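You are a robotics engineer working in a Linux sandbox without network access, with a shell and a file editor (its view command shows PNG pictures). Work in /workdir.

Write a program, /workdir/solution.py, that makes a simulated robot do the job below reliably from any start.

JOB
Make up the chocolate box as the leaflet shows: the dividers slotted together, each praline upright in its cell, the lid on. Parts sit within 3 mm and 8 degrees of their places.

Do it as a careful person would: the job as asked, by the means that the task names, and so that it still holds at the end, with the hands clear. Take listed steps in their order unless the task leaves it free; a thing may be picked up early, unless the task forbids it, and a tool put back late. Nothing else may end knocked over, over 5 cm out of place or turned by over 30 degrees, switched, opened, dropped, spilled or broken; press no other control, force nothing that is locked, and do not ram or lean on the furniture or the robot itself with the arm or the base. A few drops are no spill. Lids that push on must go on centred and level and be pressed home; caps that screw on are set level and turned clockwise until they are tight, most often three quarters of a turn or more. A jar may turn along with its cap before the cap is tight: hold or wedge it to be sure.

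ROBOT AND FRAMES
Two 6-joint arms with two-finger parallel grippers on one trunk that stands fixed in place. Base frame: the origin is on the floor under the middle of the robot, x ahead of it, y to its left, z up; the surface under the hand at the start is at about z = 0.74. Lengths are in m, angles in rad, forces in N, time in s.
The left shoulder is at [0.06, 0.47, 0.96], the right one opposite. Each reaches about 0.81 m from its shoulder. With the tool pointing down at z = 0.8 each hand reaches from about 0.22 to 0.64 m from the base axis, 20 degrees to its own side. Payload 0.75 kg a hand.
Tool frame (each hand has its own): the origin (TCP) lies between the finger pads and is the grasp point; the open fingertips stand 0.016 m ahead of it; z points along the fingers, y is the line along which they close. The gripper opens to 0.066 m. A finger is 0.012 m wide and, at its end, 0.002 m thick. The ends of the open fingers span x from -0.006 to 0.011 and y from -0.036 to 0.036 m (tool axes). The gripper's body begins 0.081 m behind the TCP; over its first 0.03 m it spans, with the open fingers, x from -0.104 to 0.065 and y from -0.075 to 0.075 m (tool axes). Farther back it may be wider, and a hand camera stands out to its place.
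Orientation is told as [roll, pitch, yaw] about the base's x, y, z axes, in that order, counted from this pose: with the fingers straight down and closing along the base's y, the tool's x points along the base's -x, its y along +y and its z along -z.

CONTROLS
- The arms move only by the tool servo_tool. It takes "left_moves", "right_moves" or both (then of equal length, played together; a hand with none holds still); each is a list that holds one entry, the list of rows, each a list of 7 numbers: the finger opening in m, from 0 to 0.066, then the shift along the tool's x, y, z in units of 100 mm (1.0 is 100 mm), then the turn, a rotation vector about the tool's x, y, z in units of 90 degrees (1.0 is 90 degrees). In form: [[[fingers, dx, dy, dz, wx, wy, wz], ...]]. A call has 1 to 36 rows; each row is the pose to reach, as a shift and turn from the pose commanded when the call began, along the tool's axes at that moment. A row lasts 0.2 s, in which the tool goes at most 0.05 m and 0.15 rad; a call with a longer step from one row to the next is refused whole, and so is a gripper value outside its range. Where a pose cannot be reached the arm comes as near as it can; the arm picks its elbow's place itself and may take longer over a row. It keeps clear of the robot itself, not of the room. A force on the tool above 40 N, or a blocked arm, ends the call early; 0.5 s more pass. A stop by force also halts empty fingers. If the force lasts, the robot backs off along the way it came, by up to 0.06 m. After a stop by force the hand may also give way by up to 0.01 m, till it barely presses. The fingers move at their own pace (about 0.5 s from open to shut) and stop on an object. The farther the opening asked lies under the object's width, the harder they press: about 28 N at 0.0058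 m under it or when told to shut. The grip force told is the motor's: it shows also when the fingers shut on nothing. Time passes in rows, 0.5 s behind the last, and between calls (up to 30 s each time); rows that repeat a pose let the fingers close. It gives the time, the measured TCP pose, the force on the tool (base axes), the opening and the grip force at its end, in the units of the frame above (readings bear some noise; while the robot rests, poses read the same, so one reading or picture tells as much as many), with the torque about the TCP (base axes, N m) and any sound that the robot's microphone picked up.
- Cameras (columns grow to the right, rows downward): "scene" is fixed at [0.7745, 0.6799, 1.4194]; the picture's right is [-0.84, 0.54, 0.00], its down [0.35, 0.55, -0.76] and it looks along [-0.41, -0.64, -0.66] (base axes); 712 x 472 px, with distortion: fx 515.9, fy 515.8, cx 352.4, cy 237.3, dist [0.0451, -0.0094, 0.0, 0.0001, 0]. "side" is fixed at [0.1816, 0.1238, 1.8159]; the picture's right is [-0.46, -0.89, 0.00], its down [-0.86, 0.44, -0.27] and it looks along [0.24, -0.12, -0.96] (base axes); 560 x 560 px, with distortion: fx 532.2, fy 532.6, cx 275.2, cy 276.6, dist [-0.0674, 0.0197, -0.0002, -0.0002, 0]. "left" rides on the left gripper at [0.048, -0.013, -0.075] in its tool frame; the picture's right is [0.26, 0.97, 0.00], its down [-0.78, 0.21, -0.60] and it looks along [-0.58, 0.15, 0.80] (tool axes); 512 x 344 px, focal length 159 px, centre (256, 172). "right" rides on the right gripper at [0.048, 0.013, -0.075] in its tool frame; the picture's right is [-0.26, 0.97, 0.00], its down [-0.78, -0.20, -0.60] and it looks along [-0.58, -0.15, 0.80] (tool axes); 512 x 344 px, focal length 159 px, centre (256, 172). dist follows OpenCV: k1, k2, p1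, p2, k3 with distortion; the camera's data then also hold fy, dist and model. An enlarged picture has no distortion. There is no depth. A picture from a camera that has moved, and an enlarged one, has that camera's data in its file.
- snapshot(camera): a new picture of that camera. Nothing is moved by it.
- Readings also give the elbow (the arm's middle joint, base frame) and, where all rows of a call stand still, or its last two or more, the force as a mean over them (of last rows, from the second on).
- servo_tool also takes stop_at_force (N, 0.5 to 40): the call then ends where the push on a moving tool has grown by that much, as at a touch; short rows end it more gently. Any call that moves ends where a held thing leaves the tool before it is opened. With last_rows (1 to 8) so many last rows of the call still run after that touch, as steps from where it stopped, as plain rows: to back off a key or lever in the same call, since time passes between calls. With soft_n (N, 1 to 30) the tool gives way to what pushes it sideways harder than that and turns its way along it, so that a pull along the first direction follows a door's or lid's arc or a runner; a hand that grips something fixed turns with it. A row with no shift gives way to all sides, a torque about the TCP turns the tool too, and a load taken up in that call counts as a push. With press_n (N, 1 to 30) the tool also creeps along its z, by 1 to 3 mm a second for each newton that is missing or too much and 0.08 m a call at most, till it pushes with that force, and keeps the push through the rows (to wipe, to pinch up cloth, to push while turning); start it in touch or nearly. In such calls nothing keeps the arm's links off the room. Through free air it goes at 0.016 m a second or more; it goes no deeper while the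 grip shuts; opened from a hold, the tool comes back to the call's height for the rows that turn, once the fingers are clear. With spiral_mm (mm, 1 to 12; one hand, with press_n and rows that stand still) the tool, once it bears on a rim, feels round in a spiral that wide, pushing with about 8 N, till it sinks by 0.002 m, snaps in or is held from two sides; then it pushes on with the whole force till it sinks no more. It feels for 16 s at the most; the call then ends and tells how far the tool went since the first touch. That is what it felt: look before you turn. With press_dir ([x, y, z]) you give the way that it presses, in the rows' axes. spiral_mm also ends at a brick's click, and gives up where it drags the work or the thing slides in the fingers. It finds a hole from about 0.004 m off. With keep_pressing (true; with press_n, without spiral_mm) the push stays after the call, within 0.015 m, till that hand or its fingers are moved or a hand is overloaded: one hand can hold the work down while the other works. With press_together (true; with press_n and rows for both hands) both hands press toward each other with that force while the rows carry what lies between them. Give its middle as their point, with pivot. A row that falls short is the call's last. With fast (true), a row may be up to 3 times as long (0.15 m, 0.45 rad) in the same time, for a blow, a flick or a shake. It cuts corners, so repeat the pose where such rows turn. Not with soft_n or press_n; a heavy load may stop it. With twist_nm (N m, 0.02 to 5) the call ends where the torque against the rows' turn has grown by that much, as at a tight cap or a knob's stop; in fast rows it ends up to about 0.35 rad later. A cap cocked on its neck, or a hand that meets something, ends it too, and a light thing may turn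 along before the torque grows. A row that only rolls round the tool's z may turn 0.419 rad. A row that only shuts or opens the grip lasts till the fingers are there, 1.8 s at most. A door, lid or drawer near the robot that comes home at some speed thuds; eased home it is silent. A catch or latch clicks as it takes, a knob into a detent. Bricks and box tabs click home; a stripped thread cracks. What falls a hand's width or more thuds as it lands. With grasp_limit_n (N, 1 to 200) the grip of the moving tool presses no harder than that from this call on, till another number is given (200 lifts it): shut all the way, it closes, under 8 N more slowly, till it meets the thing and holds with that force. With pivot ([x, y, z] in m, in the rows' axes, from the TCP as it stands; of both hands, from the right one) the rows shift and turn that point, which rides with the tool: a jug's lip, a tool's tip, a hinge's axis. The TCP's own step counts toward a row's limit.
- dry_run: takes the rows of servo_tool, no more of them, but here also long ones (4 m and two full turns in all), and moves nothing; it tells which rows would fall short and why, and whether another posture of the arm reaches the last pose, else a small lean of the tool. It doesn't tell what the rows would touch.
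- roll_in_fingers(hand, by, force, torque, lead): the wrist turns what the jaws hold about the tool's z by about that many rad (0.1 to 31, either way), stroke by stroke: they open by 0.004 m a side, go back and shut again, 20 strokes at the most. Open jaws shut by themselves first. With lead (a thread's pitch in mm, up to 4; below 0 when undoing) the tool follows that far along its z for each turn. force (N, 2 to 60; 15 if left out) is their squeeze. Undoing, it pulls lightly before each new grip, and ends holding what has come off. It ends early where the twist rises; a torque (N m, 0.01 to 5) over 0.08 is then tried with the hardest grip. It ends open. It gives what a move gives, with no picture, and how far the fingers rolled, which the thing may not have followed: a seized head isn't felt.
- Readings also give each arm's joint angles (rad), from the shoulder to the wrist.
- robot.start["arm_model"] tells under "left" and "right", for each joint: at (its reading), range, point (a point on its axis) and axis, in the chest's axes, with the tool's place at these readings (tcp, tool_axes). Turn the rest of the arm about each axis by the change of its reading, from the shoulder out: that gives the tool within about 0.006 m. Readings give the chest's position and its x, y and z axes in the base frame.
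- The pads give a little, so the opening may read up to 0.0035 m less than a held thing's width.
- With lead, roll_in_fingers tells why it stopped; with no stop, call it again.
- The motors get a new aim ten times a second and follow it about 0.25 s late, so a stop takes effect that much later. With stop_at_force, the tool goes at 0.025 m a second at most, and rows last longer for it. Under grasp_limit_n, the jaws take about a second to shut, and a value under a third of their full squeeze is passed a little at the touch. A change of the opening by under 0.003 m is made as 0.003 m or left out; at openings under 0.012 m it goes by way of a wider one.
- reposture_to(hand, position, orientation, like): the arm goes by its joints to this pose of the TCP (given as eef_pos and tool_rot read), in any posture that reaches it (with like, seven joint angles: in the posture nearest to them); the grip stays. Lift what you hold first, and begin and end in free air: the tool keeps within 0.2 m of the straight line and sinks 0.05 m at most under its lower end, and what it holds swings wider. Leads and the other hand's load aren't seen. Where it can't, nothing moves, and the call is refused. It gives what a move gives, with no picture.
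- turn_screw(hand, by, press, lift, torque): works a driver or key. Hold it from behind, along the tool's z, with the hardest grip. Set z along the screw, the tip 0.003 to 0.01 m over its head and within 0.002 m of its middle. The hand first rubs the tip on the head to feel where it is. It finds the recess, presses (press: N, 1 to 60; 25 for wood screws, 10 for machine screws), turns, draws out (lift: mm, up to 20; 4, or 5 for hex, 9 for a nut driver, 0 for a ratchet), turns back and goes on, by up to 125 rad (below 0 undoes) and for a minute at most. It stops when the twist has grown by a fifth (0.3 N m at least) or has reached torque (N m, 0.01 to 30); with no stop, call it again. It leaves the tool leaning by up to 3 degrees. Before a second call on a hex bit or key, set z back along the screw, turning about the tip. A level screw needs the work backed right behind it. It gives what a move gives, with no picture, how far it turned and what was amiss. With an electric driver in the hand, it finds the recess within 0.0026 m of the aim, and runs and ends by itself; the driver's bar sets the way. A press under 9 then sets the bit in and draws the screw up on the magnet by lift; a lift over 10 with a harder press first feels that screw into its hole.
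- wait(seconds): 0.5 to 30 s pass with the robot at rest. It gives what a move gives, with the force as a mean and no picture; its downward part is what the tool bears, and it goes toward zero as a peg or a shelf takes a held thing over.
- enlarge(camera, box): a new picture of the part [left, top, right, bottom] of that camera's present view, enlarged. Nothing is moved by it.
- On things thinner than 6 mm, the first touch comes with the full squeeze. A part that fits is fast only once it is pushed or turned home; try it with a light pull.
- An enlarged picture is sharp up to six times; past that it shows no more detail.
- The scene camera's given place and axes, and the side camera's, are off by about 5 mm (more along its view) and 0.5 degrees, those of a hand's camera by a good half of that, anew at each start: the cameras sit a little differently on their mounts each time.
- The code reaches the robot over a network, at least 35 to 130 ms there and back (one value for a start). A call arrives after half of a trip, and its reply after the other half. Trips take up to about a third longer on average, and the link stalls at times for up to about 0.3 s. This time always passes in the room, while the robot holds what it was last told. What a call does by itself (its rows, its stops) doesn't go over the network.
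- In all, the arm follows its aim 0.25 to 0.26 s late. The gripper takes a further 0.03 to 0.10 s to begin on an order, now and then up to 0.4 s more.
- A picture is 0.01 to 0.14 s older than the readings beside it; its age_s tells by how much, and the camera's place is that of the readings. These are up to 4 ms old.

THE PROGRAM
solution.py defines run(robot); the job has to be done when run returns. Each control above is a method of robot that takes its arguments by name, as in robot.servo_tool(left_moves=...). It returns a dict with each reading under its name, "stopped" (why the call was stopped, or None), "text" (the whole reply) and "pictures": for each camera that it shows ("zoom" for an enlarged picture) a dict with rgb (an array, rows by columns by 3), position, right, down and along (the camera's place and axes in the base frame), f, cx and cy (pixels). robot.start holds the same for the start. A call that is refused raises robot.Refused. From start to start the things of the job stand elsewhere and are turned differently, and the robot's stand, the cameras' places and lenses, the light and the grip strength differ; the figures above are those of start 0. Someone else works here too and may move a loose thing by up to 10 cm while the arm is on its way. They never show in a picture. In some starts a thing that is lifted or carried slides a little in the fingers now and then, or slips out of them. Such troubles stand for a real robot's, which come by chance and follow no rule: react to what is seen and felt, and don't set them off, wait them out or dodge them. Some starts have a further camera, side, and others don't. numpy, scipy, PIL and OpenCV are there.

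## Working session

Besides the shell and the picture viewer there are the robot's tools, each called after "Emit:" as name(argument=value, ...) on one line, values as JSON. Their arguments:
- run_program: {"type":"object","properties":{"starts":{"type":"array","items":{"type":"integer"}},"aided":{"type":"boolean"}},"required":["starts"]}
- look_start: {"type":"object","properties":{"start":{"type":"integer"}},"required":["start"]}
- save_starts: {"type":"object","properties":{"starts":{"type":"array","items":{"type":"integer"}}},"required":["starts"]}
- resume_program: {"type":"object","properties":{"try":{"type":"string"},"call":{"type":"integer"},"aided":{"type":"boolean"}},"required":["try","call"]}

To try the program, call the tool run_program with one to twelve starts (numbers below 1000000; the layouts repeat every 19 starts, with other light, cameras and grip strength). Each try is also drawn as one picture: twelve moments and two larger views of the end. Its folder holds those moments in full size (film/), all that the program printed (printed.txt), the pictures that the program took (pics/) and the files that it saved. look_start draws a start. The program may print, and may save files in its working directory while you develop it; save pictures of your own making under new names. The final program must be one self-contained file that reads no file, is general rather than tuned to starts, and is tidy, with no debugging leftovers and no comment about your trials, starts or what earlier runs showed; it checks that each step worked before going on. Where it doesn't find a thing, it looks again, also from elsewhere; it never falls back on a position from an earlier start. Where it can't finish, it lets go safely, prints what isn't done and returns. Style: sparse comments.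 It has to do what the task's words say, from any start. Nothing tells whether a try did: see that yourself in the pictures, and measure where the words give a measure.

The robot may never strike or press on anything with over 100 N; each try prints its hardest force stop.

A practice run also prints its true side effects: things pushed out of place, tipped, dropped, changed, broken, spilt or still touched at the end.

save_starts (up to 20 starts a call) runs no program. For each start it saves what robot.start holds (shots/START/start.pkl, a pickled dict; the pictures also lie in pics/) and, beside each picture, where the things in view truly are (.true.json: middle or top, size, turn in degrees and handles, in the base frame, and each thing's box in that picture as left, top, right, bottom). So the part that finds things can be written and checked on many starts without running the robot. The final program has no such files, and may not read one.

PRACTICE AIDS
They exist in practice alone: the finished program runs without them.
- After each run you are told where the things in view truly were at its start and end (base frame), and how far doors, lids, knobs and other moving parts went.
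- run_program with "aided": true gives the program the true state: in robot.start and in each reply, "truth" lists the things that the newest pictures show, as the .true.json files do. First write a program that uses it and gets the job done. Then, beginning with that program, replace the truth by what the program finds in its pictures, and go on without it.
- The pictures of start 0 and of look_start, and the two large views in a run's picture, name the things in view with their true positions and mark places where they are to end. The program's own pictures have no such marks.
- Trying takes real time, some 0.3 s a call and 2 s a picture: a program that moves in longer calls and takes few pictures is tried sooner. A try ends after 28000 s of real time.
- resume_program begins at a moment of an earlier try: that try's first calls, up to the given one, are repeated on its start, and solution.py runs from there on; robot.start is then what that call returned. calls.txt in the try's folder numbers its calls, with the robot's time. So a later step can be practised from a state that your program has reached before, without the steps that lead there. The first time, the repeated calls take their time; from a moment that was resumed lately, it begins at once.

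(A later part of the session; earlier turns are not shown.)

```bash
cd /workdir && cat src/80_pralines.py src/85_lid.py src/90_run.py
```

```text
# ---------------------------------------------------------------- pralines

FAR_ROW, NEAR_ROW = (RED, GOLD, BLUE, WHITE), (BLUE, WHITE, GOLD, RED)
GENTLE = 4
PACKING_DEPTH, TURNING_DEPTH = -1.5 * MM, 4 * MM
YAWS = np.arange(0, 360, 7.5) * DEG
UPRIGHT = 14 * DEG


def around(centre, R, depth):
    """Tool pose whose fingertips reach depth past the centre."""
    return Pose(centre - R @ (PAD - [0, 0, depth]), R)


def cell_clearance(place, points, margin):
    """How far the lowest of these points (box axes) stays above what surrounds a cell; the short dividers turn at a touch."""
    inside = (np.abs(points[:, :2] - place.p[:2]) < 19 * MM - margin * np.array([2.5, 1])).all(1)
    over_wall = (np.abs(points[:, :2]) > np.array([79, 39]) * MM - margin).any(1)
    return (points[:, 2] - np.where(over_wall, RIM, np.where(inside, FLOOR, FLOOR + DIVIDER_HEIGHT))).min()


class PralineWork:
    """The right hand finds the pralines, stands fallen ones up and sets them in their cells."""

    def __init__(self, table):
        self.table, self.arm = table, table.right
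        self.loose, self.held, self.errand, self.lost_at, self.delivered = [], None, None, None, False

    # ------------------------------------------------------------ looking

    def examine(self, point):
        table, arm = self.table, self.arm
        table.chart()
        poses = [table.viewpoint(arm, point, 0.17, side, slant) for side, slant in ((0, 0), (0.8, 0.4), (-0.8, 0.4), (0.4, 0.4), (-0.4, 0.4), (0, 0.5))]
        poses = [pose for pose in poses if pose and table.clearance(pose, WIDE) > 0.02]
        pairs = [(a, b) for k, a in enumerate(poses) for b in poses[k + 1:]]
        if not pairs:
            return None
        arm.opening, views = WIDE, []
        for pose in max(pairs, key=lambda pair: min(norm((pair[0] @ arm.mount).p - (pair[1] @ arm.mount).p), 0.11)):
            table.travel(arm, pose)
            views.append(table.zoom(arm, [point], 0.03))
        sweet = Praline(views, point)
        log('examine',[v.n for v in views],(point*1e3).round(),sweet.colour,sweet.pose.p*1e3,round(sweet.pose.tilt/DEG),round(sweet.quality,2),round(sweet.fit.share,2)); [keep(v,[(PRALINE[sweet.colour],sweet.pose)],[sweet.fit]) for v in views]  #DBG
        return sweet if sweet.real and abs(sweet.pose.p[2] - TABLE - 0.014) < 0.012 else None

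    def note(self, sweet):
        if sweet and all(norm(sweet.pose.p - other.pose.p) > 0.015 for other in self.loose):
            self.loose.append(sweet)
        self.table.sweets = [each.pose.p for each in self.loose]

    def forget(self, sweet):
        self.loose = [each for each in self.loose if each is not sweet]
        self.note(None)

    def collect(self, points):
        """Examines these places until all pralines are known; tells whether they are."""
        missing = 8 - sum(shape in PRALINE.values() for shape, _ in self.table.packed)
        for point in points:
            if len(self.loose) < missing and all(norm((point - sweet.pose.p)[:2]) > 0.018 for sweet in self.loose):
                self.note(self.examine(point))
        return len(self.loose) >= missing

    def search(self, near=None):
        table, arm = self.table, self.arm
        arm.opening, self.lost_at = WIDE, None
        near = arm.chain.shoulder[:2] + [0.38, 0.25] if near is None else near[:2]
        return any(self.collect(praline_candidates(views, table.clear_ground())) for views in table.searches(arm, np.r_[near, TABLE]))

    def take_stock(self):
        if not self.collect(list(self.table.sweets)):
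            self.search()

    # ------------------------------------------------------------ taking

    def holds(self):
        return self.arm.opening == 0 and 0.015 < self.arm.gap < 0.031

    def close_on(self, pose, tool, opening, within):
        arm = self.arm
        arm.opening = opening
        arm.line(tool + UP * 0.02, tool + UP * 0.012, step=0.008)
        if opening < 0.034:
            arm.trim(tool + UP * 0.012, PAD, (within, within, 2), 8)
        arm.line(tool, step=0.006)
        arm.trim(tool, PAD, (within, within, 1), 8)
        self.held = arm.pose.inv @ pose
        arm.grip(0, grasp_limit_n=GENTLE)
        self.held = Pose(arm.pose.inv @ pose.p * [1, 0, 1], self.held.R)
        log('  gripped',round(arm.gap*1e3,1),self.held.p*1e3,arm.reply['right_grip_force'])  #DBG
        if not self.holds():
            arm.grip(opening)

    def take(self, sweet, R, depth, errand):
        """Lifts a praline off the table; errand is what is to be done with it."""
        table, arm, centre = self.table, self.arm, sweet.pose.p
        self.forget(sweet)
        arm.opening, self.lost_at, self.errand = 0.05, centre, errand
        table.travel(arm, around(centre, R, depth) + UP * 0.035)
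        view = table.zoom(arm, [centre], 0.028)
        seen = Praline([view], centre, [sweet.colour], [sweet.pose.R[:, 2]], 2 * MM)
        log('take',sweet.colour,view.n,(seen.pose.p-centre)*1e3,round(seen.pose.tilt/DEG),round(seen.quality,2),round(seen.fit.share,2)); keep(view,[(PRALINE[sweet.colour],seen.pose)],[seen.fit])  #DBG
        if seen.real:
            self.close_on(Pose(seen.pose.p, sweet.pose.R), around(seen.pose.p, R, depth), 0.038, 1.2)
        if self.holds():
            arm.line(arm.pose + UP * 0.012, arm.pose + UP * 0.045, step=0.012)

    def can_work(self, tool):
        return self.table.clearance(tool, 0.04) > 1.5 * MM and self.arm.can(tool, 0.59) and self.arm.can(tool + UP * 0.045, 0.59)

    def awkwardness(self, tool):
        arm = self.arm
        return (max(arm.stretch(tool) - 0.55, 0) / 0.025) ** 2 + 0.3 * wrap(heading(tool.R[:, 1]) - np.pi / 2 - arm.bearing(tool.p)) ** 2

    # ------------------------------------------------------------ standing up

    def stand_up(self, sweet):
        """Takes a praline to a free spot, as near to upright as one turn of the wrist allows."""
        axis, options = sweet.pose.R[:, 2], []
        for yaw in YAWS:
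            for lean in np.arange(-40, 51, 10) * DEG:
                R = pointing_down(yaw, lean)
                cost = 6 * (R[:, 1] @ axis) ** 2 + self.awkwardness(around(sweet.pose.p, R, TURNING_DEPTH)) + lean ** 2
                for end in np.arange(-40, 46, 5) * DEG:
                    left = np.arccos(np.clip((pointing_down(yaw, end) @ R.T @ axis)[2], -1, 1))
                    options.append((cost + 8 * left + end ** 2, yaw, lean, end))
        self.table.chart(sweet.pose.p)
        can_take = cache(lambda yaw, lean: self.can_work(around(sweet.pose.p, pointing_down(yaw, lean), TURNING_DEPTH)))
        spot = cache(self.free_spot)
        for _, yaw, lean, end in sorted(options):
            if can_take(yaw, lean) and spot(end):
                log('stand_up',round(sweet.pose.tilt/DEG),(np.array([yaw,lean,end])/DEG).round(),spot(end)[0]*1e3)  #DBG
                return self.take(sweet, pointing_down(yaw, lean), TURNING_DEPTH, partial(self.set_down, sweet.colour, *spot(end)))
        raise Trouble("a praline is out of reach")

    def free_spot(self, lean):
        """A point on open ground, and tool axes with this lean that reach it."""
        for point in self.table.open_ground(self.arm):
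            tools = [around(point + UP * 0.014, pointing_down(yaw, lean), TURNING_DEPTH) for yaw in YAWS[::2]]
            for tool in sorted(tools, key=self.awkwardness)[:12]:
                if self.can_work(tool):
                    return point, tool.R
        return None

    def set_down(self, colour, point, R):
        arm = self.arm
        lower = -corners(PRALINE[colour], Pose(R=R @ self.held.R))[:, 2].min()
        tool = Pose(point + UP * (lower + 2 * MM) - R @ self.held.p, R)
        arm.carry(tool + UP * 0.05)
        arm.line(tool, step=0.008)
        arm.trim(tool, PAD, (9, 9, 1.5), 4)
        arm.grip(0.04)
        arm.line(arm.pose + UP * 0.04)
        sweet = self.examine(point + UP * CUP_HEIGHT)
        if sweet and sweet.pose.tilt < 30 * DEG:
            sweet.pose = Pose(sweet.pose.p)
        self.note(sweet)
        self.lost_at = None if sweet else point

    # ------------------------------------------------------------ packing

    def cells(self):
        """Colours and places in the leaflet's order, as seen from the robot."""
        leftward = 1 if self.table.box.R[1, 0] > 0 else -1
        return [(colour, Pose([leftward * (0.06 - 0.04 * k), leftward * side * 0.02, FLOOR + CUP_HEIGHT]))
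                for side, row in ((-1, FAR_ROW), (1, NEAR_ROW)) for k, colour in enumerate(row)]

    def lowering(self, place, tool, margin=MM):
        """The tool raised till its slightly opened fingers clear the cell, and by how much."""
        rise = max(0, 0.5 * MM - cell_clearance(place, (self.table.box.inv @ tool) @ finger_points(0.0285), margin))
        return tool + UP * rise, rise

    def plan(self, sweet, place):
        """Cost and tool axes for taking and for setting down, with the same lean."""
        table, options = self.table, []
        table.chart(sweet.pose.p)
        for lean in np.arange(0, 41, 5) * DEG:
            ends = [self.lowering(place, around(table.box @ place.p, pointing_down(yaw, lean), PACKING_DEPTH)) for yaw in table.box.yaw + YAWS[::2]]
            ends = sorted([(self.awkwardness(tool) + fall / (4 * MM), tool) for tool, fall in ends], key=lambda each: each[0])
            starts = sorted([around(sweet.pose.p, pointing_down(yaw, lean), PACKING_DEPTH) for yaw in YAWS[::2]], key=self.awkwardness)
            end = next((each for each in ends[:8] if self.arm.can(each[1], 0.595) and self.arm.can(each[1] + UP * 0.045, 0.595)), None)
            start = next((tool for tool in starts[:14] if self.can_work(tool)), None)
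            if start and end:
                options.append((end[0] + 0.5 * self.awkwardness(start) + 5 * lean ** 2, start.R, end[1].R))
        return min(options, key=lambda option: option[0], default=None)

    def pack(self, colour, place):
        self.delivered = False
        for _ in range(40):
            try:
                if self.holds():
                    self.errand()
                elif self.delivered:
                    if self.settle(colour, place):
                        return self.table.packed.append((PRALINE[colour], place))
                elif self.lost_at is not None:
                    self.search(self.lost_at)
                else:
                    self.fetch(colour, place)
            except Stopped:
                self.lost_at = self.arm.pose.p
        raise Trouble("a praline could not be set in its cell")

    def fetch(self, colour, place):
        fitting = [sweet for sweet in self.loose if sweet.colour == colour and sweet.pose.tilt < UPRIGHT]
        tipped = [sweet for sweet in self.loose if sweet.pose.tilt >= UPRIGHT]
        if not fitting and tipped:
            return self.stand_up(min(tipped, key=lambda each: (each.colour != colour, each.pose.tilt)))
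        if not fitting:
            self.loose = []
            if not self.search() and all(sweet.colour != colour for sweet in self.loose):
                raise Trouble("a praline is not found")
            return None
        sweet = min(fitting, key=lambda each: norm(each.pose.p - self.arm.chain.shoulder))
        sweet.pose = Pose(sweet.pose.p)
        plan = self.plan(sweet, place)
        if plan is None or plan[0] > 12 and norm(sweet.pose.p - self.arm.chain.shoulder) > 0.65:
            return self.stand_up(sweet)
        log('PACK',colour,place.p*1e3,round(plan[0],1),[(np.array([heading(R[:,1])-np.pi/2-self.table.box.yaw,np.arccos(-R[2,2])])/DEG).round() for R in plan[1:]])  #DBG
        return self.take(sweet, plan[1], PACKING_DEPTH, partial(self.put, colour, place, plan[2]))

    def see_box(self, things=()):
        table = self.table
        view = table.zoom(self.arm, corners(BOX, table.box))
        fit = Fit([view], BOX, level(table.box, TABLE), [RED], LEVEL, (8, 4, 2, 1), others=table.contents(table.box) + list(things))
        log('  box',view.n,fit.pose,round(fit.share,2),fit.count); keep(view,[(BOX,fit.pose)],[fit])  #DBG
        if fit.share > 0.5:
            table.box = fit.pose
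        return fit.share > 0.5

    def put(self, colour, place, R):
        table, arm = self.table, self.arm
        arm.carry(Pose(table.box @ place.p + UP * 0.045 - R @ self.held.p, R))
        guess = along_axis(arm.pose @ self.held.p, arm.pose.R @ self.held.R[:, 2])
        if not self.see_box([(PRALINE[colour], guess)]):
            table.chart()
            point = next(table.open_ground(arm))
            self.errand = partial(self.set_down, colour, point, pointing_down(arm.bearing(point), np.arccos(-R[2, 2])))
            self.errand()
            return table.bring_box(arm)
        view = table.zoom(arm, [guess.p], 0.016)
        fit = Fit.best([view], PRALINE[colour], [guess, guess + UP * -0.004], [CUP, colour], (1.5 * MM,) * 3 + (0.06, 0.06, 1e-3), (2.5, 1.5, 1))
        log('  in hand',view.n,round(arm.gap*1e3,1),self.held.p*1e3,arm.pose.inv@fit.pose.p*1e3,round(fit.pose.tilt/DEG),round(fit.share,2)); keep(view,[(PRALINE[colour],fit.pose)],[fit])  #DBG
        if fit.share > 0.4:
            self.held.p = arm.pose.inv @ fit.pose.p * [1, 0, 1]
        return self.release(place, R, 0.012)

    def release(self, place, R, hover):
        table, arm, at = self.table, self.arm, self.held.p
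        tool, fall = self.lowering(place, Pose(table.box @ place.p + UP * 1.5 * MM - R @ at, R))
        self.delivered = True
        if hover:
            arm.line(tool + UP * hover, step=0.008)
            arm.trim(tool + UP * hover, at, (1, 1, 2), 6)
        arm.line(tool + UP * 0.5 * MM, step=0.004)
        arm.trim(tool + UP * 0.5 * MM, at, (0.6, 0.6, 1), 12)
        log('  release',round(fall*1e3+1.5,1),(table.box.inv@(arm.pose@at)-place.p)*1e3,arm.force)  #DBG
        arm.grip(arm.gap + 0.0032)
        log('  opened',round(arm.gap*1e3,1),(table.box.inv@(arm.pose@at)-place.p)*1e3)  #DBG
        arm.line(arm.pose + UP * 0.02, step=0.007)
        arm.opening = WIDE
        arm.line(arm.pose + UP * 0.03)

    def locate(self, colour, place):
        """Where the praline stands in its cell, or None."""
        table, arm = self.table, self.arm
        for side in (None, 0, 0.7, -0.7):
            if side is not None:
                arm.opening = WIDE
                table.travel(arm, table.viewpoint(arm, table.box @ place.p, 0.16, side) or arm.pose)
            if not self.see_box():
                table.find_box(arm)
                continue
            view = table.zoom(arm, [table.box @ place.p], 0.02)
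            others = [(BOX, table.box)] + [(shape, table.box @ at) for shape, at in table.packed if at is not place]
            fit = Fit([view], PRALINE[colour], table.box @ place, [CUP, colour], (4 * MM, 4 * MM, 0.3 * MM, 0.01, 0.01, 1e-3), (6, 3, 1.5, 1), others=others)
            log('  LANDED',colour,view.n,(table.box.inv@fit.pose.p-place.p)*1e3,round(fit.share,2),fit.count,true_miss(table,colour,place)); keep(view,[(PRALINE[colour],fit.pose)],[fit])  #DBG
            if fit.share > 0.3:
                return fit.pose
        return None

    def settle(self, colour, place):
        """Tells whether the praline stands in the middle of its cell; if it is off, sets it right."""
        table, arm = self.table, self.arm
        pose = self.locate(colour, place)
        if pose is None:
            self.delivered, self.lost_at = False, table.box.p
            return False
        self.lost_at = None
        if norm((pose.p - table.box @ place.p)[:2]) < CENTRED:
            return True
        grips = [self.lowering(place, around(pose.p, pointing_down(yaw, lean), PACKING_DEPTH), 0.3 * MM)
                 for yaw in table.box.yaw + YAWS for lean in np.arange(0, 36, 5) * DEG]
        grips.sort(key=lambda grip: self.awkwardness(grip[0]) + grip[1] / MM)
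        tool = next((tool for tool, _ in grips if arm.can(tool, 0.595) and arm.can(tool + UP * 0.045, 0.595)), None)
        if tool is None:
            raise Trouble("a praline cannot be set right")
        log('RECENTRE',round(grips[0][1]*1e3,1),(np.array([heading(tool.R[:,1])-np.pi/2-table.box.yaw,np.arccos(-tool.R[2,2])])/DEG).round())  #DBG
        arm.opening, self.errand = 0.036, partial(self.put, colour, place, tool.R)
        table.travel(arm, tool + UP * 0.04)
        pose, before = self.locate(colour, place), pose
        if pose and norm(arm.pose.p - tool.p) < 0.05:
            self.close_on(pose, tool + (pose.p - before.p), 0.0285, 0.7)
            if self.holds():
                self.release(place, tool.R, 0)
        return False


# ---------------------------------------------------------------- the lid

LID_PLACE = flat(0, 0, 17.5 * MM, 0)
BY_BOW = pinch(0, 0, LID_HEIGHT + 2 * MM, 0)
HANGING = (4 * MM, 1 * MM, 3 * MM, 2 * DEG, 3 * DEG, 1 * DEG)
WIDELY = (10, 6, 3, 1.5, 1)


class LidStep:
    """The left hand takes the lid by its bow and presses it on, while the right hand's camera follows the box."""

    def __init__(self, table):
        self.table, self.arm = table, table.left
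        self.held, self.bridge, self.on_box = BY_BOW.inv, None, False

    def run(self):
        for _ in range(14):
            try:
                if self.holds():
                    self.put_on()
                elif self.bridge is None:
                    self.prepare()
                elif not self.on_box:
                    self.fetch()
                elif self.inspect():
                    return
            except Stopped:
                continue
        raise Trouble("the lid could not be put on")

    def holds(self):
        return self.arm.opening == 0 and 0.01 < self.arm.gap < 0.024

    def tool(self, depth, out=0.0, tilt=0.0):
        """Holds the lid's corner next to the arm so many mm under the rim and out from the box, lower than the rest by tilt mm."""
        box = turned_like(self.table.box, flat(0, 0, 0, self.arm.bearing(self.table.box.p)))
        x, y = np.where((box.inv @ self.arm.chain.shoulder)[:2] > 0, 1, -1)
        corner = np.array([83 * x, 43 * y, 0]) * MM
        slant = turn([-y * tilt / 86, x * tilt / 166, 0])
        return box @ Pose(corner + np.array([out * x, out * y, -depth]) * MM + UP * RIM, slant) @ Pose(-corner) @ self.held.inv

    def in_reach(self):
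        return all(self.arm.can(self.tool(depth, -5), 0.595) for depth in (-45, 12))

    def watch(self, things=()):
        """The box as the right hand's camera sees it, or None."""
        table = self.table
        view = table.zoom(table.right, corners(BOX, table.box))
        fit = Fit([view], BOX, level(table.box, TABLE), [RED], LEVEL, (8, 4, 2, 1), others=table.contents(table.box) + list(things))
        log('  watch',view.n,fit.pose,round(fit.share,2),fit.count); keep(view,[(BOX,fit.pose)],[fit])  #DBG
        return level(fit.pose, TABLE) if fit.share > 0.5 else None

    def prepare(self):
        """The lid will hide the box from the left camera, so both cameras measure it beforehand."""
        table, arm = self.table, self.arm
        table.station()
        if self.in_reach():
            arm.opening = WIDE
            table.travel(arm, self.tool(-30))
            own, other = table.close_up(arm, BOX, level(table.box, TABLE), [RED], LEVEL, others=table.contents(table.box)), self.watch()
            if own.share > 0.5 and other:
                table.box = level(own.pose, own.pose.p[2])
                self.bridge = table.box @ other.inv
                return
        table.recover_box()

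    def find(self):
        table, arm = self.table, self.arm
        arm.opening = WIDE
        for views in table.searches(arm, table.lid.p if table.lid else arm.chain.shoulder * [1, 1, 0] + [0.3, -0.08, TABLE]):
            guess = table.lid_in(views)
            if guess:
                table.travel(arm, table.viewpoint(arm, guess.p + UP * LID_HEIGHT, 0.2) or arm.pose)
                fit = table.close_up(arm, LID, guess, [RED], RESTING, WIDELY)
                if fit.share > 0.5:
                    table.lid = fit.pose
                    return
        raise Trouble("the lid is not found")

    def fetch(self):
        table, arm = self.table, self.arm
        self.find()
        ways = [way for way in both_ways(table.lid) if arm.can(way @ BY_BOW + UP * 0.05, 0.6)]
        if not ways:
            raise Trouble("the lid is out of reach")
        lid = min(ways, key=lambda way: abs(wrap(way.yaw - arm.bearing(way.p))))
        arm.opening = 0.04
        table.travel(arm, lid @ BY_BOW + UP * 0.04)
        fit = table.close_up(arm, LID, lid, [RED], RESTING, WIDELY)
        if fit.share > 0.5:
            goal = fit.pose @ BY_BOW
            arm.line(goal + UP * 0.02, goal, step=0.008)
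            arm.trim(goal, PAD, (1.5, 1, 1), 8)
            self.held = arm.pose.inv @ fit.pose
            arm.grip(0, grasp_limit_n=200)
            log('lid gripped',arm.gap,arm.reply['left_grip_force'],self.held)  #DBG
            if self.holds():
                arm.line(arm.pose + UP * 0.02, arm.pose + UP * 0.07, step=0.012)
            else:
                arm.grip(0.04)

    def measure(self):
        """Measures the lid in the hand and the box under it; tells whether both were seen."""
        table, arm = self.table, self.arm
        fit = table.close_up(arm, LID, arm.pose @ self.held, [RED], HANGING, WIDELY)
        if fit.share > 0.5:
            self.held = arm.pose.inv @ fit.pose
        box = self.watch([(LID, arm.pose @ self.held)])
        log('  held',self.held)  #DBG
        if box:
            table.box = self.bridge @ box
        else:
            table.recover_box()
        return box is not None

    def put_on(self):
        """Hooks one corner over the box, draws it snug, levels the lid and presses it home."""
        table, arm = self.table, self.arm
        table.station()
        if not self.in_reach():
            return table.recover_box()
        arm.carry(self.tool(-45))
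        table.lid = level(table.box, TABLE)
        if not self.measure():
            return None
        arm.line(self.tool(-6, 4.5, 8), step=0.008)
        if not self.measure():
            return None
        arm.trim(self.tool(-6, 4.5, 8), self.held.p, (1.2, 1.2, 1.5), 6)
        arm.line(self.tool(5, 4.5, 8), step=0.003)
        arm.trim(self.tool(5, 4.5, 8), self.held.p, (1.5, 1.5, 1), 4)
        log('  hooked',self.tool(5,4.5,8).inv@arm.pose,arm.force,true_lid(table))  #DBG
        home = self.tool(12.5, -5)
        arm.line(self.tool(5, -3, 8), self.tool(5, -5), home, step=0.002)
        log('  down',home.inv@arm.pose,arm.force,true_lid(table))  #DBG
        if arm.pose.p[2] - home.p[2] > 5 * MM:
            return arm.line(arm.pose + UP * 0.015, arm.pose + UP * 0.05, step=0.005)
        self.on_box = True
        arm.line(home + UP * -0.011, step=0.002)
        arm.send([arm.aim] * 3)
        log('  pressed',home.inv@arm.pose,arm.force,true_lid(table))  #DBG
        arm.line(home + UP * MM, step=0.004)
        arm.grip(0.034)
        return arm.line(arm.pose + UP * 0.04, step=0.01)

    def inspect(self):
        """Tells whether the lid lies level, right down on the box."""
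        table, arm = self.table, self.arm
        arm.opening = WIDE
        table.travel(arm, table.viewpoint(arm, table.box.p + UP * RIM, 0.22, slant=0.3) or arm.pose + UP * 0.05)
        lid = table.close_up(arm, LID, table.box @ LID_PLACE, [RED], RESTING, WIDELY, [(BOX, table.box)])
        box = table.close_up(arm, BOX, level(lid.pose, table.box.p[2]), [RED], LEVEL, (4, 2, 1), [(LID, lid.pose)])
        miss = (box.pose @ LID_PLACE).inv @ lid.pose
        log('LID',miss,round(lid.share,2),round(box.share,2),true_lid(table))  #DBG
        self.on_box = lid.share > 0.5 and abs(miss.p[2]) < 3 * MM and miss.tilt < 2.2 * DEG
        return self.on_box


# ---------------------------------------------------------------- the job

def steps(table):
    sweets = PralineWork(table)

    def set_out():
        sweets.take_stock()
        table.park(table.right)
        table.spot = table.work_spot()
        table.bring_box(table.left)
        table.park(table.left)
        table.station()

    def pralines():
        table.park(table.left)
        for colour, place in sweets.cells():
            sweets.pack(colour, place)

    def short_dividers():
        for place in SHORT_PLACES:
            DividerStep(table, SHORT, place).run()

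    return [("finding the box", table.calibrate), ("finding the parts", table.take_stock), ("bringing the box within reach", set_out),
            ("the long divider", DividerStep(table, LONG, LONG_PLACE).run), ("the short dividers", short_dividers),
            ("the pralines", pralines), ("the lid", LidStep(table).run)]


def run(robot):
    table = Table(robot)
    left_to_do = steps(table)
    try:
        while left_to_do:
            table.tag=left_to_do[0][0]; log('STEP',table.tag)  #DBG
            left_to_do[0][1]()
            left_to_do.pop(0)
        print("The chocolate box is made up.")
    except (Trouble, robot.Refused) as trouble:
        import traceback; log(traceback.format_exc())  #DBG
        print(f"Stopped: {trouble}. Not done: {', '.join(name for name, _ in left_to_do)}.")
    except Exception: import traceback; log(traceback.format_exc()); print(traceback.format_exc()[-300:])  #DBG
    for arm in table.arms:
        try:
            table.let_go(arm)
        except (Trouble, robot.Refused) as trouble:
            print(f"The {arm.side} hand is not clear: {trouble}.")
    dump(table)  #DBG
```

```bash
cd /workdir && cat src/20_vision.py src/30_shapes.py src/50_find.py src/55_pralines_seen.py
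```

```text
# ---------------------------------------------------------------- pictures and model fitting

RED, GOLD, BLUE, WHITE, DARK, SHINE, MAT, CUP, OTHER = range(1, 10)


def ramp(x, low, high):
    return np.clip((x - low) / (high - low), 0, 1)


def likeness(rgb, stuff):
    """Grows the more a colour looks like this stuff; only differences count for SHINE, WHITE and DARK."""
    log = np.log(rgb + 12.0)
    red, yellow = log[..., 0] - log[..., 1], log[..., 1] - log[..., 2]
    if stuff == RED:
        return ramp(red, 0.35, 0.8)
    if stuff == GOLD:
        return ramp(yellow, 0.3, 0.6) * ramp(red, 0.85, 0.6)
    if stuff == SHINE:
        return likeness(rgb, GOLD) + 1.5 * log[..., 1]
    if stuff == BLUE:
        return ramp(yellow, -0.15, -0.45)
    if stuff == MAT:
        return ramp(red + 0.5 * yellow, 0.14, 0.02) * ramp(rgb.max(-1), 45, 70)
    if stuff == CUP:
        brown = np.maximum(ramp(red - 0.8 * yellow, 0.02, 0.14), ramp(rgb.max(-1), 32, 20))
        return brown * ramp(red, 0.85, 0.6) * ramp(yellow, -0.2, -0.08) * ramp(rgb.max(-1), 125, 95)
    if stuff == WHITE:
        return 1.5 * log.min(-1)
    return -1.2 * log.max(-1)


class View:
    def __init__(self, picture):
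        self.rgb = picture["rgb"].astype(np.float32)
        axes = np.array([picture["right"], picture["down"], picture["along"]]).T
        self.pose = Pose(picture["position"], Rotation.from_matrix(axes).as_matrix())
        self.f = picture["f"]
        self.centre = np.array([picture["cx"], picture["cy"]]) - 0.5
        self.dist = picture.get("dist", (0, 0))
        self.size = np.array(self.rgb.shape[1::-1])
        self.hidden = np.zeros(self.rgb.shape[:2], np.uint8)

    def depth(self, points):
        return (np.asarray(points) - self.pose.p) @ self.pose.R[:, 2]

    def project(self, points):
        q = self.pose.inv @ points
        x = q[..., :2] / np.maximum(q[..., 2:], 2 * MM)
        if self.dist[0]:
            r = np.minimum((x * x).sum(-1, keepdims=True), 1.5)
            x = x * (1 + self.dist[0] * r + self.dist[1] * r * r)
        return x * self.f + self.centre

    def rays(self, pixels):
        x = (np.asarray(pixels) - self.centre) / self.f
        return np.concatenate([x, np.ones_like(x[..., :1])], -1) @ self.pose.R.T

    def colours(self, pixels):
        u = np.asarray(pixels, np.float32)
        return cv2.remap(self.rgb, u[..., 0], u[..., 1], cv2.INTER_LINEAR, borderMode=cv2.BORDER_REPLICATE)

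    def shows(self, pixels, margin=2):
        inside = (pixels >= margin).all(-1) & (pixels <= self.size - 1 - margin).all(-1)
        u = np.clip(np.round(pixels), 0, self.size - 1).astype(int)
        return inside & (self.hidden[u[..., 1], u[..., 0]] == 0)

    def paint(self, mask, points, value=1):
        outline = cv2.convexHull(np.round(np.clip(self.project(points), -2e4, 2e4) * 8).astype(np.int32))
        cv2.fillConvexPoly(mask, outline, value, cv2.LINE_8, 3)


class Part:
    """A convex solid of one stuff, from its corners in mm."""

    def __init__(self, corners, stuff):
        hull = ConvexHull(np.array(corners, float) * MM)
        self.stuff, self.corners = stuff, hull.points[hull.vertices]
        _, first, face = np.unique(hull.equations.round(6) + 0.0, axis=0, return_index=True, return_inverse=True)
        face = face.ravel()
        self.planes = hull.equations[first]
        edges = [(np.delete(hull.simplices[i], k), face[i], face[j])
                 for i, row in enumerate(hull.neighbors) for k, j in enumerate(row) if face[i] < face[j]]
        self.edges = hull.points[np.array([e[0] for e in edges])]
        self.sides = np.array([e[1:] for e in edges])

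    def outline(self, eye, step):
        """Points on the edges that bound the solid as seen from eye, and their directions."""
        front = self.planes[:, :3] @ eye + self.planes[:, 3] > 0
        edges = self.edges[front[self.sides[:, 0]] != front[self.sides[:, 1]]]
        along = edges[:, 1] - edges[:, 0]
        length = np.linalg.norm(along, axis=1)
        count = np.maximum(np.where(length > 1.5 * MM, 2, 1), np.round(length / step)).astype(int)
        which = np.repeat(np.arange(len(edges)), count)
        share = (np.arange(len(which)) - (np.cumsum(count) - count)[which] + 0.5) / count[which]
        return edges[which, 0] + along[which] * share[:, None], (along / length[:, None])[which]

    def hit(self, eye, rays):
        speed = rays @ self.planes[:, :3].T
        t = -(self.planes[:, :3] @ eye + self.planes[:, 3]) / np.where(speed == 0, 1e-12, speed)
        enter, leave = np.where(speed < 0, t, -np.inf).max(1), np.where(speed < 0, np.inf, t).min(1)
        return np.where((enter < leave) & (enter > 0), enter, np.inf)


def cast(bodies, eye, rays):
    depth, stuff = np.full(len(rays), np.inf), np.zeros(len(rays), int)
    for shape, pose in bodies:
        local_eye, local_rays = pose.inv @ eye, rays @ pose.R
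        for part in shape:
            t = part.hit(local_eye, local_rays)
            stuff[t < depth] = part.stuff
            depth = np.minimum(depth, t)
    return depth, stuff


def contour(view, shape, pose, stuff, step, others=()):
    """Visible border of a stuff: model points, pixels, outward normals, depths."""
    found = [part.outline(pose.inv @ view.pose.p, step) for part in shape if stuff != SHINE or part.stuff == SHINE]
    points, along = np.vstack([f[0] for f in found]), np.vstack([f[1] for f in found])
    pixels, depth = view.project(pose @ points), view.depth(pose @ points)
    tangent = view.project(pose @ (points + along * 1e-4)) - pixels
    length = np.linalg.norm(tangent, axis=1)
    keep = (depth > 0.02) & (length * depth > 0.1e-4 * view.f) & view.shows(pixels, 3)
    points, pixels, depth = points[keep], pixels[keep], depth[keep]
    normal = tangent[keep][:, ::-1] * [-1, 1] / length[keep, None]
    aside = normal * (3e-5 * view.f / depth)[:, None]
    bodies = [(shape, pose), *others]
    (t0, s0), (t1, s1) = (cast(bodies, view.pose.p, view.rays(pixels + k * aside)) for k in (-1, 1))
    if stuff == GOLD:
        s0, s1 = np.where(s0 == SHINE, GOLD, s0), np.where(s1 == SHINE, GOLD, s1)
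    keep = ((s0 == stuff) != (s1 == stuff)) & (np.minimum(t0, t1) > depth - 1.2 * MM)
    normal = np.where((s0 == stuff)[:, None], normal, -normal)
    return points[keep], pixels[keep], normal[keep], depth[keep]


def find_edges(view, pixels, normal, stuff, reach):
    """Where, along each normal and within reach pixels, the stuff ends."""
    m = 4
    x = np.arange(-2 * int(reach + 4), 2 * int(reach + 4) + 1) * 0.5
    line = pixels[:, None] + x[None, :, None] * normal[:, None]
    tangent = (normal[:, ::-1] * [-1, 1])[:, None]
    rgb = sum(view.colours(line + k * tangent) for k in (-1, 0, 1)) / 3
    like = likeness(rgb, stuff)

    def at(values, k):
        return values[:, m + 1 + k:len(x) - m - 1 + k]

    drop = np.minimum(np.maximum(at(like, -m), at(like, -2)) - at(like, m), 1)
    slope = np.linalg.norm(at(rgb, 1) - at(rgb, -1), axis=-1)
    score = np.where(drop > 0.3, drop * np.sqrt(slope), 0) * np.exp(-0.5 * (at(x[None], 0) / reach) ** 2)
    best = score.argmax(1) + m + 1
    window = rgb[np.arange(len(rgb))[:, None], best[:, None] + np.arange(-m - 1, m + 2)]
    rise = (window * (window[:, -2] - window[:, 1])[:, None]).sum(-1)
    rise = rise[:, 2:] - rise[:, :-2]
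    rise = np.maximum(rise - 0.35 * rise.max(1, keepdims=True), 0)
    offset = x[best] + (rise * np.arange(-m, m + 1) * 0.5).sum(1) / (rise.sum(1) + 1e-6)
    edge = pixels + offset[:, None] * normal
    return edge, (score.max(1) > 0.8) & view.shows(edge + 2 * normal) & view.shows(edge - 2 * normal)


class Fit:
    """Pose of a shape that best explains its borders in the views.

    sigma: how far (m, rad, in the shape's axes) it may lie from the guess; reach: search widths in mm."""

    def __init__(self, views, shape, guess, stuffs, sigma, reach=(4, 2, 1), step=2 * MM, others=()):
        self.pose, self.share, self.count, self.info = guess, 0.0, 0, np.zeros((6, 6))
        stiff = 1 / np.array(sigma) ** 2
        for width in reach:
            self.marks, expected = [], 0
            for view in views:
                for stuff in stuffs:
                    points, pixels, normal, depth = contour(view, shape, self.pose, stuff, step, others)
                    if len(points):
                        wide = max(2.0, width * MM * view.f / np.median(depth))
                        edge, ok = find_edges(view, pixels, normal, stuff, wide)
                        self.marks.append((view, points[ok], edge[ok], normal[ok]))
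                        expected += len(points)
            if sum(len(mark[1]) for mark in self.marks) < 8:
                return
            for k in range(7):
                slopes, miss, noise = self.misses()
                scale = np.maximum(1.5 * noise, 0.6 * width * MM * 0.7 ** k)
                weight = 0.25 / (noise * (1 + (miss / scale) ** 2)) ** 2
                self.info = slopes.T @ (slopes * weight[:, None])
                pull = slopes.T @ (weight * miss) + stiff * (self.pose.inv @ guess).vector
                self.pose = self.pose @ moved(np.linalg.solve(self.info + np.diag(stiff), pull))
        self.count = int((np.abs(miss) < 3 * noise).sum())
        self.share = self.count / expected

    @staticmethod
    def best(views, shape, guesses, *args, **options):
        return max((Fit(views, shape, guess, *args, **options) for guess in guesses), key=lambda fit: fit.count)

    def misses(self):
        slopes, miss, noise = [], [], []
        for view, points, edge, normal in self.marks:
            q = view.pose.inv @ (self.pose @ points)
            pixel = q[:, 2] / view.f
            out = np.c_[normal, -(normal * q[:, :2]).sum(1) / q[:, 2]] @ view.pose.R.T @ self.pose.R
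            slopes.append(np.c_[out, np.cross(points, out)])
            miss.append(((edge - view.project(self.pose @ points)) * normal).sum(1) * pixel)
            noise.append(np.hypot(0.3 * pixel, 0.12 * MM))
        return np.vstack(slopes), np.concatenate(miss), np.concatenate(noise)


# ---------------------------------------------------------------- the things (mm; origin in the middle of the underside)

TABLE = 0.74
BOARD = TABLE + 6 * MM
FLOOR = 3.2 * MM
RIM = 30 * MM
DIVIDER_HEIGHT = 21 * MM
LID_HEIGHT = 14 * MM


def cuboid(xs, ys, zs):
    return [(x, y, z) for x in xs for y in ys for z in zs]


def plate(outline):
    return Part([(x, y, z) for x, z in outline for y in (-1, 1)], GOLD)


def top_edge(x0, x1):
    return Part(cuboid((x0, x1), (-1, 1), (21, 21.02)), SHINE)


def tooth(x0, x1, bevel0, bevel1):
    return [plate([(x0, 10.5), (x0, 18), (x0 + bevel0, 21), (x1 - bevel1, 21), (x1, 18), (x1, 10.5)]),
            top_edge(x0 + bevel0, x1 - bevel1)]


class Divider:
    """A kind of divider: its solids, its holder's, where it is pinched (mm) and how far askew it enters the box."""

    def __init__(self, parts, length, holder, along, depth, skew):
        self.parts, self.length, self.along, self.depth, self.skew = parts, length, along * MM, depth * MM, skew * DEG
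        self.holder = [Part(cuboid((-holder, holder), (1.4 * s, 9.4 * s), (0, 6)), OTHER) for s in (-1, 1)]

    def __iter__(self):
        return iter(self.parts)


BOX = ([Part(cuboid((-81.5, 81.5), (39 * s, 41.5 * s), (0, 30)), RED) for s in (-1, 1)]
       + [Part(cuboid((79 * s, 81.5 * s), (-39, 39), (0, 30)), RED) for s in (-1, 1)]
       + [Part(cuboid((-79, 79), (-39, 39), (0, 4.4)), OTHER)])
LONG = Divider([plate([(-78.5, 0), (78.5, 0), (78.5, 10.5), (-78.5, 10.5)])] + tooth(-78.5, -41.35, 0, 1.35)
               + tooth(-38.65, -1.35, 1.35, 1.35) + tooth(1.35, 38.65, 1.35, 1.35) + tooth(41.35, 78.5, 1.35, 0),
               length=157, holder=47, along=-20, depth=9, skew=15)
SHORT = Divider([plate([(-38.5, 10.5), (38.5, 10.5), (38.5, 21), (-38.5, 21)]), top_edge(-38.5, 38.5)]
                + [plate([(38.5 * s, 0), (2.7 * s, 0), (1.35 * s, 3), (1.35 * s, 10.5), (38.5 * s, 10.5)]) for s in (-1, 1)],
                length=77, holder=24, along=12, depth=7, skew=20)
LID = ([Part(cuboid((-84, 84), (-44, 44), (0, 14)), RED),
        Part(cuboid((-80.3, 80.3), (-40.3, 40.3), (14, 14.05)), OTHER),
        Part(cuboid((-84.3, 84.3), (-9, 9), (0.2, 14.3)), GOLD)]
       + [Part(cuboid((3 * s,), (-9, 9), (14, 25)) + cuboid((22 * s, 39 * s), (-9, 9), (14, 38)), GOLD) for s in (-1, 1)])


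def lathe(profile, stuff):
    angles = np.arange(18) * 20 * DEG
    return Part([(r * np.cos(a), r * np.sin(a), z) for r, z in profile for a in angles], stuff)


# A praline's origin is the middle of its cup's rim.
CUP_HEIGHT = 11 * MM
DOMES = {RED: [(11.9, 0), (11.7, 3.5), (10.3, 7), (7, 9.1), (2, 9.8)],
         GOLD: [(12.2, 0), (12.1, 6.5), (11.1, 8.9), (8.5, 10)],
         BLUE: [(12.2, 0), (11.5, 2.9), (9, 6.9), (5.4, 9.8), (1.3, 11.3)],
         WHITE: [(12.3, 0), (12.1, 4.6), (10.9, 7.4), (7.5, 9), (3, 9.3)]}
PRALINE = {colour: [lathe([(10.7, -10.7), (13.3, 0)], CUP), lathe(dome, colour)] for colour, dome in DOMES.items()}


def fingertips(gap):
    return [Part([(x, s * (gap * 500 + y), z) for x, y, z in cuboid((-2.5, 7.6), (0, 1.45), (16,))
                  + [(-11.4, 2.1, -14), (14.8, 2.1, -14), (-11.4, 14.7, -14), (13.5, 14.7, -14)]], DARK) for s in (-1, 1)]


def finger_hulls(gap):
    """Corner lists (m, tool axes) that enclose the fingers."""
    hulls = (cuboid((-3.3, 8.4), (-0.5, 2.2), (16.7,)) + cuboid((-19, 21), (3.5, 26), (-40,)),
             cuboid((-19, 20), (4, 24), (-36,)) + cuboid((-23, 29), (4.5, 27), (-47, -58)) + cuboid((-23, 26), (4.5, 30), (-81,)))
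    return [(np.array(hull) * MM + [0, gap / 2, 0]) * [1, s, 1] for hull in hulls for s in (-1, 1)]


HAND_HULLS = [np.array(cuboid((-104, 70), (-78, 78), (-62, -125))) * MM, np.array(cuboid((-70, 50), (-45, 45), (-125, -240))) * MM]
HAND_POINTS = np.array(cuboid(range(-104, 70, 13), range(-78, 79, 13), (-81,)) + cuboid((30, 50, 70), range(-39, 40, 13), (-64,))
                       + cuboid((-104, -60, 70), (-78, 0, 78), (-100, -125)) + cuboid((-70, 50), (-45, 45), range(-145, -250, -20))) * MM


def finger_points(gap):
    """Points on the fingers' outer edges (m, tool axes)."""
    return np.array([(x, s * (gap * 500 + y), 16 - h) for h in np.r_[0:20:0.5, 20:60:4] for s in (-1, 1)
                     for x in (-2.5 - 0.3 * h, 2.5, 7.6 + 0.24 * h) for y in (0, 1.45 + 0.44 * h)]) * MM


# ---------------------------------------------------------------- finding things on the table

CELL = 2 * MM
GRID = np.dstack(np.meshgrid(np.arange(0.16, 0.78, CELL), np.arange(-0.68, 0.76, CELL), indexing="ij"))
STANDING = (0.02, 0.02, 0.5 * MM, 0.003, 0.003, 0.2)
FREE = (0.02, 0.02, 0.02, 0.08, 0.08, 0.2)


def rectified(view, z):
    """The picture as seen from above at height z, and how much each cell of it counts."""
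    points = np.dstack([GRID, np.full(GRID.shape[:2], z)])
    pixels, depth = view.project(points), view.depth(points)
    steep = (view.pose.p[2] - z) / np.linalg.norm(points - view.pose.p, axis=-1)
    detail = np.minimum(view.f * CELL / np.maximum(depth, 0.05), 1.5)
    return view.colours(pixels), view.shows(pixels) * (depth > 0.05) * (steep > 0.4) * detail ** 2 * steep ** 3


def overhead(views, z, *measures):
    totals, weights = np.zeros((len(measures), *GRID.shape[:2])), 1e-3
    for view in views:
        rgb, weight = rectified(view, z)
        for total, measure in zip(totals, measures):
            total += weight * (measure(rgb) if callable(measure) else likeness(rgb, measure))
        weights = weights + weight
    return (totals / weights).astype(np.float32)


def footprint(pose, length, width):
    local = (GRID - pose.p[:2]) @ pose.R[:2, :2]
    return (np.abs(local) < np.array([length, width]) * MM / 2).all(-1)


def matches(score, z, count, apart, yaws=np.arange(0, 180, 5) * DEG):
    """Best places of a pattern; score gets a function that averages a map over a zone of the pattern."""
    x, y = np.meshgrid(*[np.arange(-55, 56) * CELL / MM] * 2, indexing="ij")
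    best, best_yaw = np.full(GRID.shape[:2], -9.0), np.zeros(GRID.shape[:2])
    for yaw in yaws:
        u, v = np.abs(x * np.cos(yaw) + y * np.sin(yaw)), np.abs(y * np.cos(yaw) - x * np.sin(yaw))

        def mean(layer, zone):
            mask = zone(u, v).astype(np.float32)
            return cv2.filter2D(layer, -1, mask / mask.sum(), borderType=cv2.BORDER_CONSTANT)

        mean.yaw = yaw
        value = score(mean)
        best_yaw[value > best] = yaw
        best = np.maximum(best, value)
    found = []
    for _ in range(count):
        at = np.unravel_index(best.argmax(), best.shape)
        found.append((float(best[at]), flat(*GRID[at], z, best_yaw[at])))
        best[np.linalg.norm(GRID - GRID[at], axis=-1) < apart] = -9
    return found


def border(length, width, inner, outer):
    def zone(u, v):
        beyond = np.maximum(u - length / 2, v - width / 2)
        return (beyond > inner) & (beyond < outer)
    return zone


def ribbon(u, v):
    return (u < 80) & (v < 7)


def box_candidates(views, packed=False):
    red, gold = overhead(views, TABLE + RIM / 2, RED, GOLD)

    def score(mean):
        value = mean(red, border(163, 83, -5, 3)) - mean(red, border(163, 83, 15, 25))
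        return value if packed else value - mean(red + gold, lambda u, v: (u < 55) & (v < 15))

    return [pose for value, pose in matches(score, TABLE, 3, 0.06) if value > 0.2]


def lid_candidates(views):
    red, gold = overhead(views, BOARD + LID_HEIGHT, RED, GOLD)

    def score(mean):
        return np.minimum(mean(gold, ribbon) - mean(gold, lambda u, v: (u < 80) & (v > 22) & (v < 38)),
                          2 * (mean(red, border(168, 88, -4, 1)) - mean(red, border(168, 88, 15, 25))))

    return [pose for value, pose in matches(score, BOARD, 2, 0.06) if value > 0.2]


def divider_candidates(views, length, clear):
    gold, mat = overhead(views, BOARD + DIVIDER_HEIGHT - MM, GOLD, MAT)
    gold = ramp(gold, 0.04, 0.2) * clear

    def beside(u, v):
        return (u < length / 2) & (v > 15) & (v < 22)

    def score(mean):
        def strip(low, high):
            return mean(gold, lambda u, v: (u >= low) & (u < high) & (v < 2.1))

        along = np.min([strip(k * length / 6, (k + 1) * length / 6) for k in range(3)], 0)
        return (along - strip(length / 2 + 3, length / 2 + 13) - mean(gold, beside)) * ramp(mean(mat, beside), 0.1, 0.4)

    log('div',[(round(v,2),(p.p[:2]*1e3).astype(int).tolist()) for v,p in matches(score, BOARD, 2 if length>100 else 5, 0.04, np.arange(0, 180, 3) * DEG)])  #DBG
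    return [pose for value, pose in matches(score, BOARD, 3, 0.04, np.arange(0, 180, 3) * DEG) if value > 0.55]


def oddness(rgb):
    """How much a place differs from the ground around it."""
    ground = cv2.medianBlur(rgb.astype(np.uint8), 31) + 12.0
    change = np.log((rgb + 12.0) / ground)
    tint = np.linalg.norm(change - change.mean(-1, keepdims=True), axis=-1)
    return np.maximum.reduce([ramp(tint, 0.15, 0.3), ramp(change.mean(-1), -0.45, -0.75), ramp(change[..., 2], 0.1, 0.3)])


def praline_candidates(views, clear):
    odd = overhead(views, TABLE + 0.018, oddness)[0]

    def score(mean):
        return (mean(odd, lambda u, v: np.hypot(u, v) < 12) - 1.5 * mean(odd, lambda u, v: np.abs(np.hypot(u, v) - 21) < 2)) * clear

    return [pose.p for value, pose in matches(score, TABLE + 0.014, 14, 0.022, [0]) if value > 0.3]


def ground_marks(views):
    """Where the mats lie, and what the leaflet covers."""
    grey, light = overhead(views, BOARD, MAT, lambda rgb: rgb[..., 1])
    wood = np.median(light[(grey < 0.1) & (light > 30) & (np.abs(GRID[..., 0] - 0.5) < 0.15)])
    paper = cv2.morphologyEx(((grey > 0.5) & (light > wood)).astype(np.uint8), cv2.MORPH_OPEN, np.ones((3, 3)))
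    _, labels, sizes, _ = cv2.connectedComponentsWithStats(paper * (GRID[..., 0] > 0.56))
    leaflet = (labels > 0) & (sizes[labels, cv2.CC_STAT_WIDTH] * CELL > 0.15)
    return cv2.morphologyEx((grey > 0.5).astype(np.uint8), cv2.MORPH_OPEN, np.ones((7, 7))) > 0, np.maximum.accumulate(leaflet)


def table_front(views):
    """How far each place lies behind the table's front edge."""
    colours = np.log(np.dstack(overhead(views, TABLE, *[lambda rgb, k=k: rgb[..., k] for k in range(3)])) + 12)
    jump = np.linalg.norm(colours[3:] - colours[:-3], axis=-1)
    columns = np.flatnonzero(np.abs(GRID[0, :, 1]) < 0.6)
    slopes, rows = np.arange(-4, 5) * 0.01, np.arange(10, 100)
    shifts = np.round(slopes[:, None] * GRID[0, columns, 1] / CELL).astype(int)
    score = np.percentile(jump[np.maximum(rows[:, None, None] + shifts, 0), columns], 35, axis=-1)
    last = np.flatnonzero(score.max(1) > 0.3 * score.max())[-1]
    score[:max(last - 3, 0)] = 0
    row, slope = np.unravel_index(score.argmax(), score.shape)
    return GRID[..., 0] - GRID[rows[row] + 2, 0, 0] - slopes[slope] * GRID[..., 1]


def along_axis(p, axis):
    """A pose with this z axis."""
    spin = np.cross(UP, axis)
    return Pose(p, turn(spin / (norm(spin) + 1e-9) * np.arccos(np.clip(axis[2], -1, 1))) if axis[2] > -0.9999 else turn([np.pi, 0, 0]))


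def directions(count):
    z, angle = np.linspace(1, -1, count), np.arange(count) * 2.39996
    return np.c_[np.sqrt(1 - z * z) * np.cos(angle), np.sqrt(1 - z * z) * np.sin(angle), z]


class Patch:
    """The part of a view around a point, seen straight on, rated for cup and for each dome."""

    SIDE, GRAIN = 84, 0.7 * MM

    def __init__(self, view, point):
        self.eye, distance = view.pose.p, norm(point - view.pose.p)
        self.pose = along_axis(self.eye, (point - self.eye) / distance)
        self.f = distance / self.GRAIN
        u = (np.arange(2 * self.SIDE) - self.SIDE + 0.5) / 2 / self.f
        pixels = view.project(self.pose @ (np.dstack([*np.meshgrid(u, u), np.ones((len(u), len(u)))]) * distance))
        rgb, shown = view.colours(pixels), view.shows(pixels)
        pale = likeness(rgb, WHITE)
        ground = np.percentile(pale[shown & (np.hypot(*np.meshgrid(u, u)) * distance > 0.02)], 70) if shown.mean() > 0.5 else 9
        maps = {stuff: likeness(rgb, stuff) for stuff in (CUP, RED, GOLD, BLUE)}
        coloured = np.maximum.reduce(list(maps.values()))
        maps[WHITE] = 0.35 * (1 - coloured) + 0.65 * ramp(pale - ground, 0.1, 0.3) * (1 - coloured)
        for stuff in (RED, GOLD, BLUE):
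            maps[stuff] = np.maximum(maps[stuff], 0.5 * ramp(rgb.max(-1), 215, 245) * ramp(pale - ground, 0.1, 0.3))
        self.maps = {stuff: cv2.resize(((2 * like - 1) * shown).astype(np.float32), (self.SIDE,) * 2, interpolation=cv2.INTER_AREA)
                     for stuff, like in maps.items()}

    def masks(self, colour, pose):
        """Where the cup and the dome would show."""
        cup, dome = masks = np.zeros((2, self.SIDE, self.SIDE), np.uint8)
        for mask, part in zip(masks, PRALINE[colour]):
            q = self.pose.inv @ (pose @ part.corners)
            pixels = q[:, :2] / q[:, 2:] * self.f + (self.SIDE - 1) / 2
            cv2.fillConvexPoly(mask, cv2.convexHull(np.round(pixels * 8).astype(np.int32)), 1, cv2.LINE_8, 3)
        if (self.eye - pose.p) @ pose.R[:, 2] > 0:
            return cup > dome, dome > 0
        return cup > 0, dome > cup

    def score(self, colour, pose):
        cup, dome = self.masks(colour, pose)
        return (self.maps[CUP][cup].sum() + self.maps[colour][dome].sum()) * (self.GRAIN / (12.3 * MM)) ** 2 / np.pi

    def match(self, colour, pose):
        """Best score with the praline shifted across the view, and the ray to it there."""
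        edge = self.SIDE // 2 - 24
        scores = sum(cv2.matchTemplate(self.maps[stuff], mask[edge:-edge, edge:-edge].astype(np.float32), cv2.TM_CCORR)
                     for stuff, mask in zip((CUP, colour), self.masks(colour, pose)))
        _, best, _, at = cv2.minMaxLoc(scores)
        return best, self.pose.R @ np.r_[(np.array(at) - edge) / self.f, 1]


def nearest_point(eyes, rays, guess):
    """Where the rays meet, leaning on the guess's height."""
    rows = [np.eye(3) - np.outer(ray, ray) / (ray @ ray) for ray in rays]
    prior = np.diag([1e-6, 1e-6, 0.02])
    return np.linalg.solve(sum(rows) + prior, sum(row @ eye for row, eye in zip(rows, eyes)) + prior @ guess)


class Praline:
    """Colour and pose of the praline near a point; real tells whether there is one."""

    def __init__(self, views, point, colours=tuple(DOMES), axes=directions(120), height=5 * MM, others=()):
        patches, found = [Patch(view, point) for view in views], []
        for colour in colours:
            for axis in axes:
                scores, rays = zip(*[patch.match(colour, along_axis(point, axis)) for patch in patches])
                found.append((sum(scores), colour, axis, rays))
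        found.sort(key=lambda each: -each[0])
        self.quality = -9
        for _, colour, axis, rays in found[:4]:
            guess = along_axis(nearest_point([patch.eye for patch in patches], rays, point), axis)
            fit = Fit(views, PRALINE[colour], guess, [CUP, colour], (height, height, height, 0.2, 0.2, 1e-3), (2.5, 1.5, 1), 2 * MM, others)
            quality = np.mean([patch.score(colour, fit.pose) for patch in patches])
            if quality > self.quality:
                self.quality, self.colour, self.pose, self.fit = quality, colour, fit.pose, fit
        self.real = self.quality > 0.45 and self.fit.share > 0.25 or self.fit.share > 0.65
```

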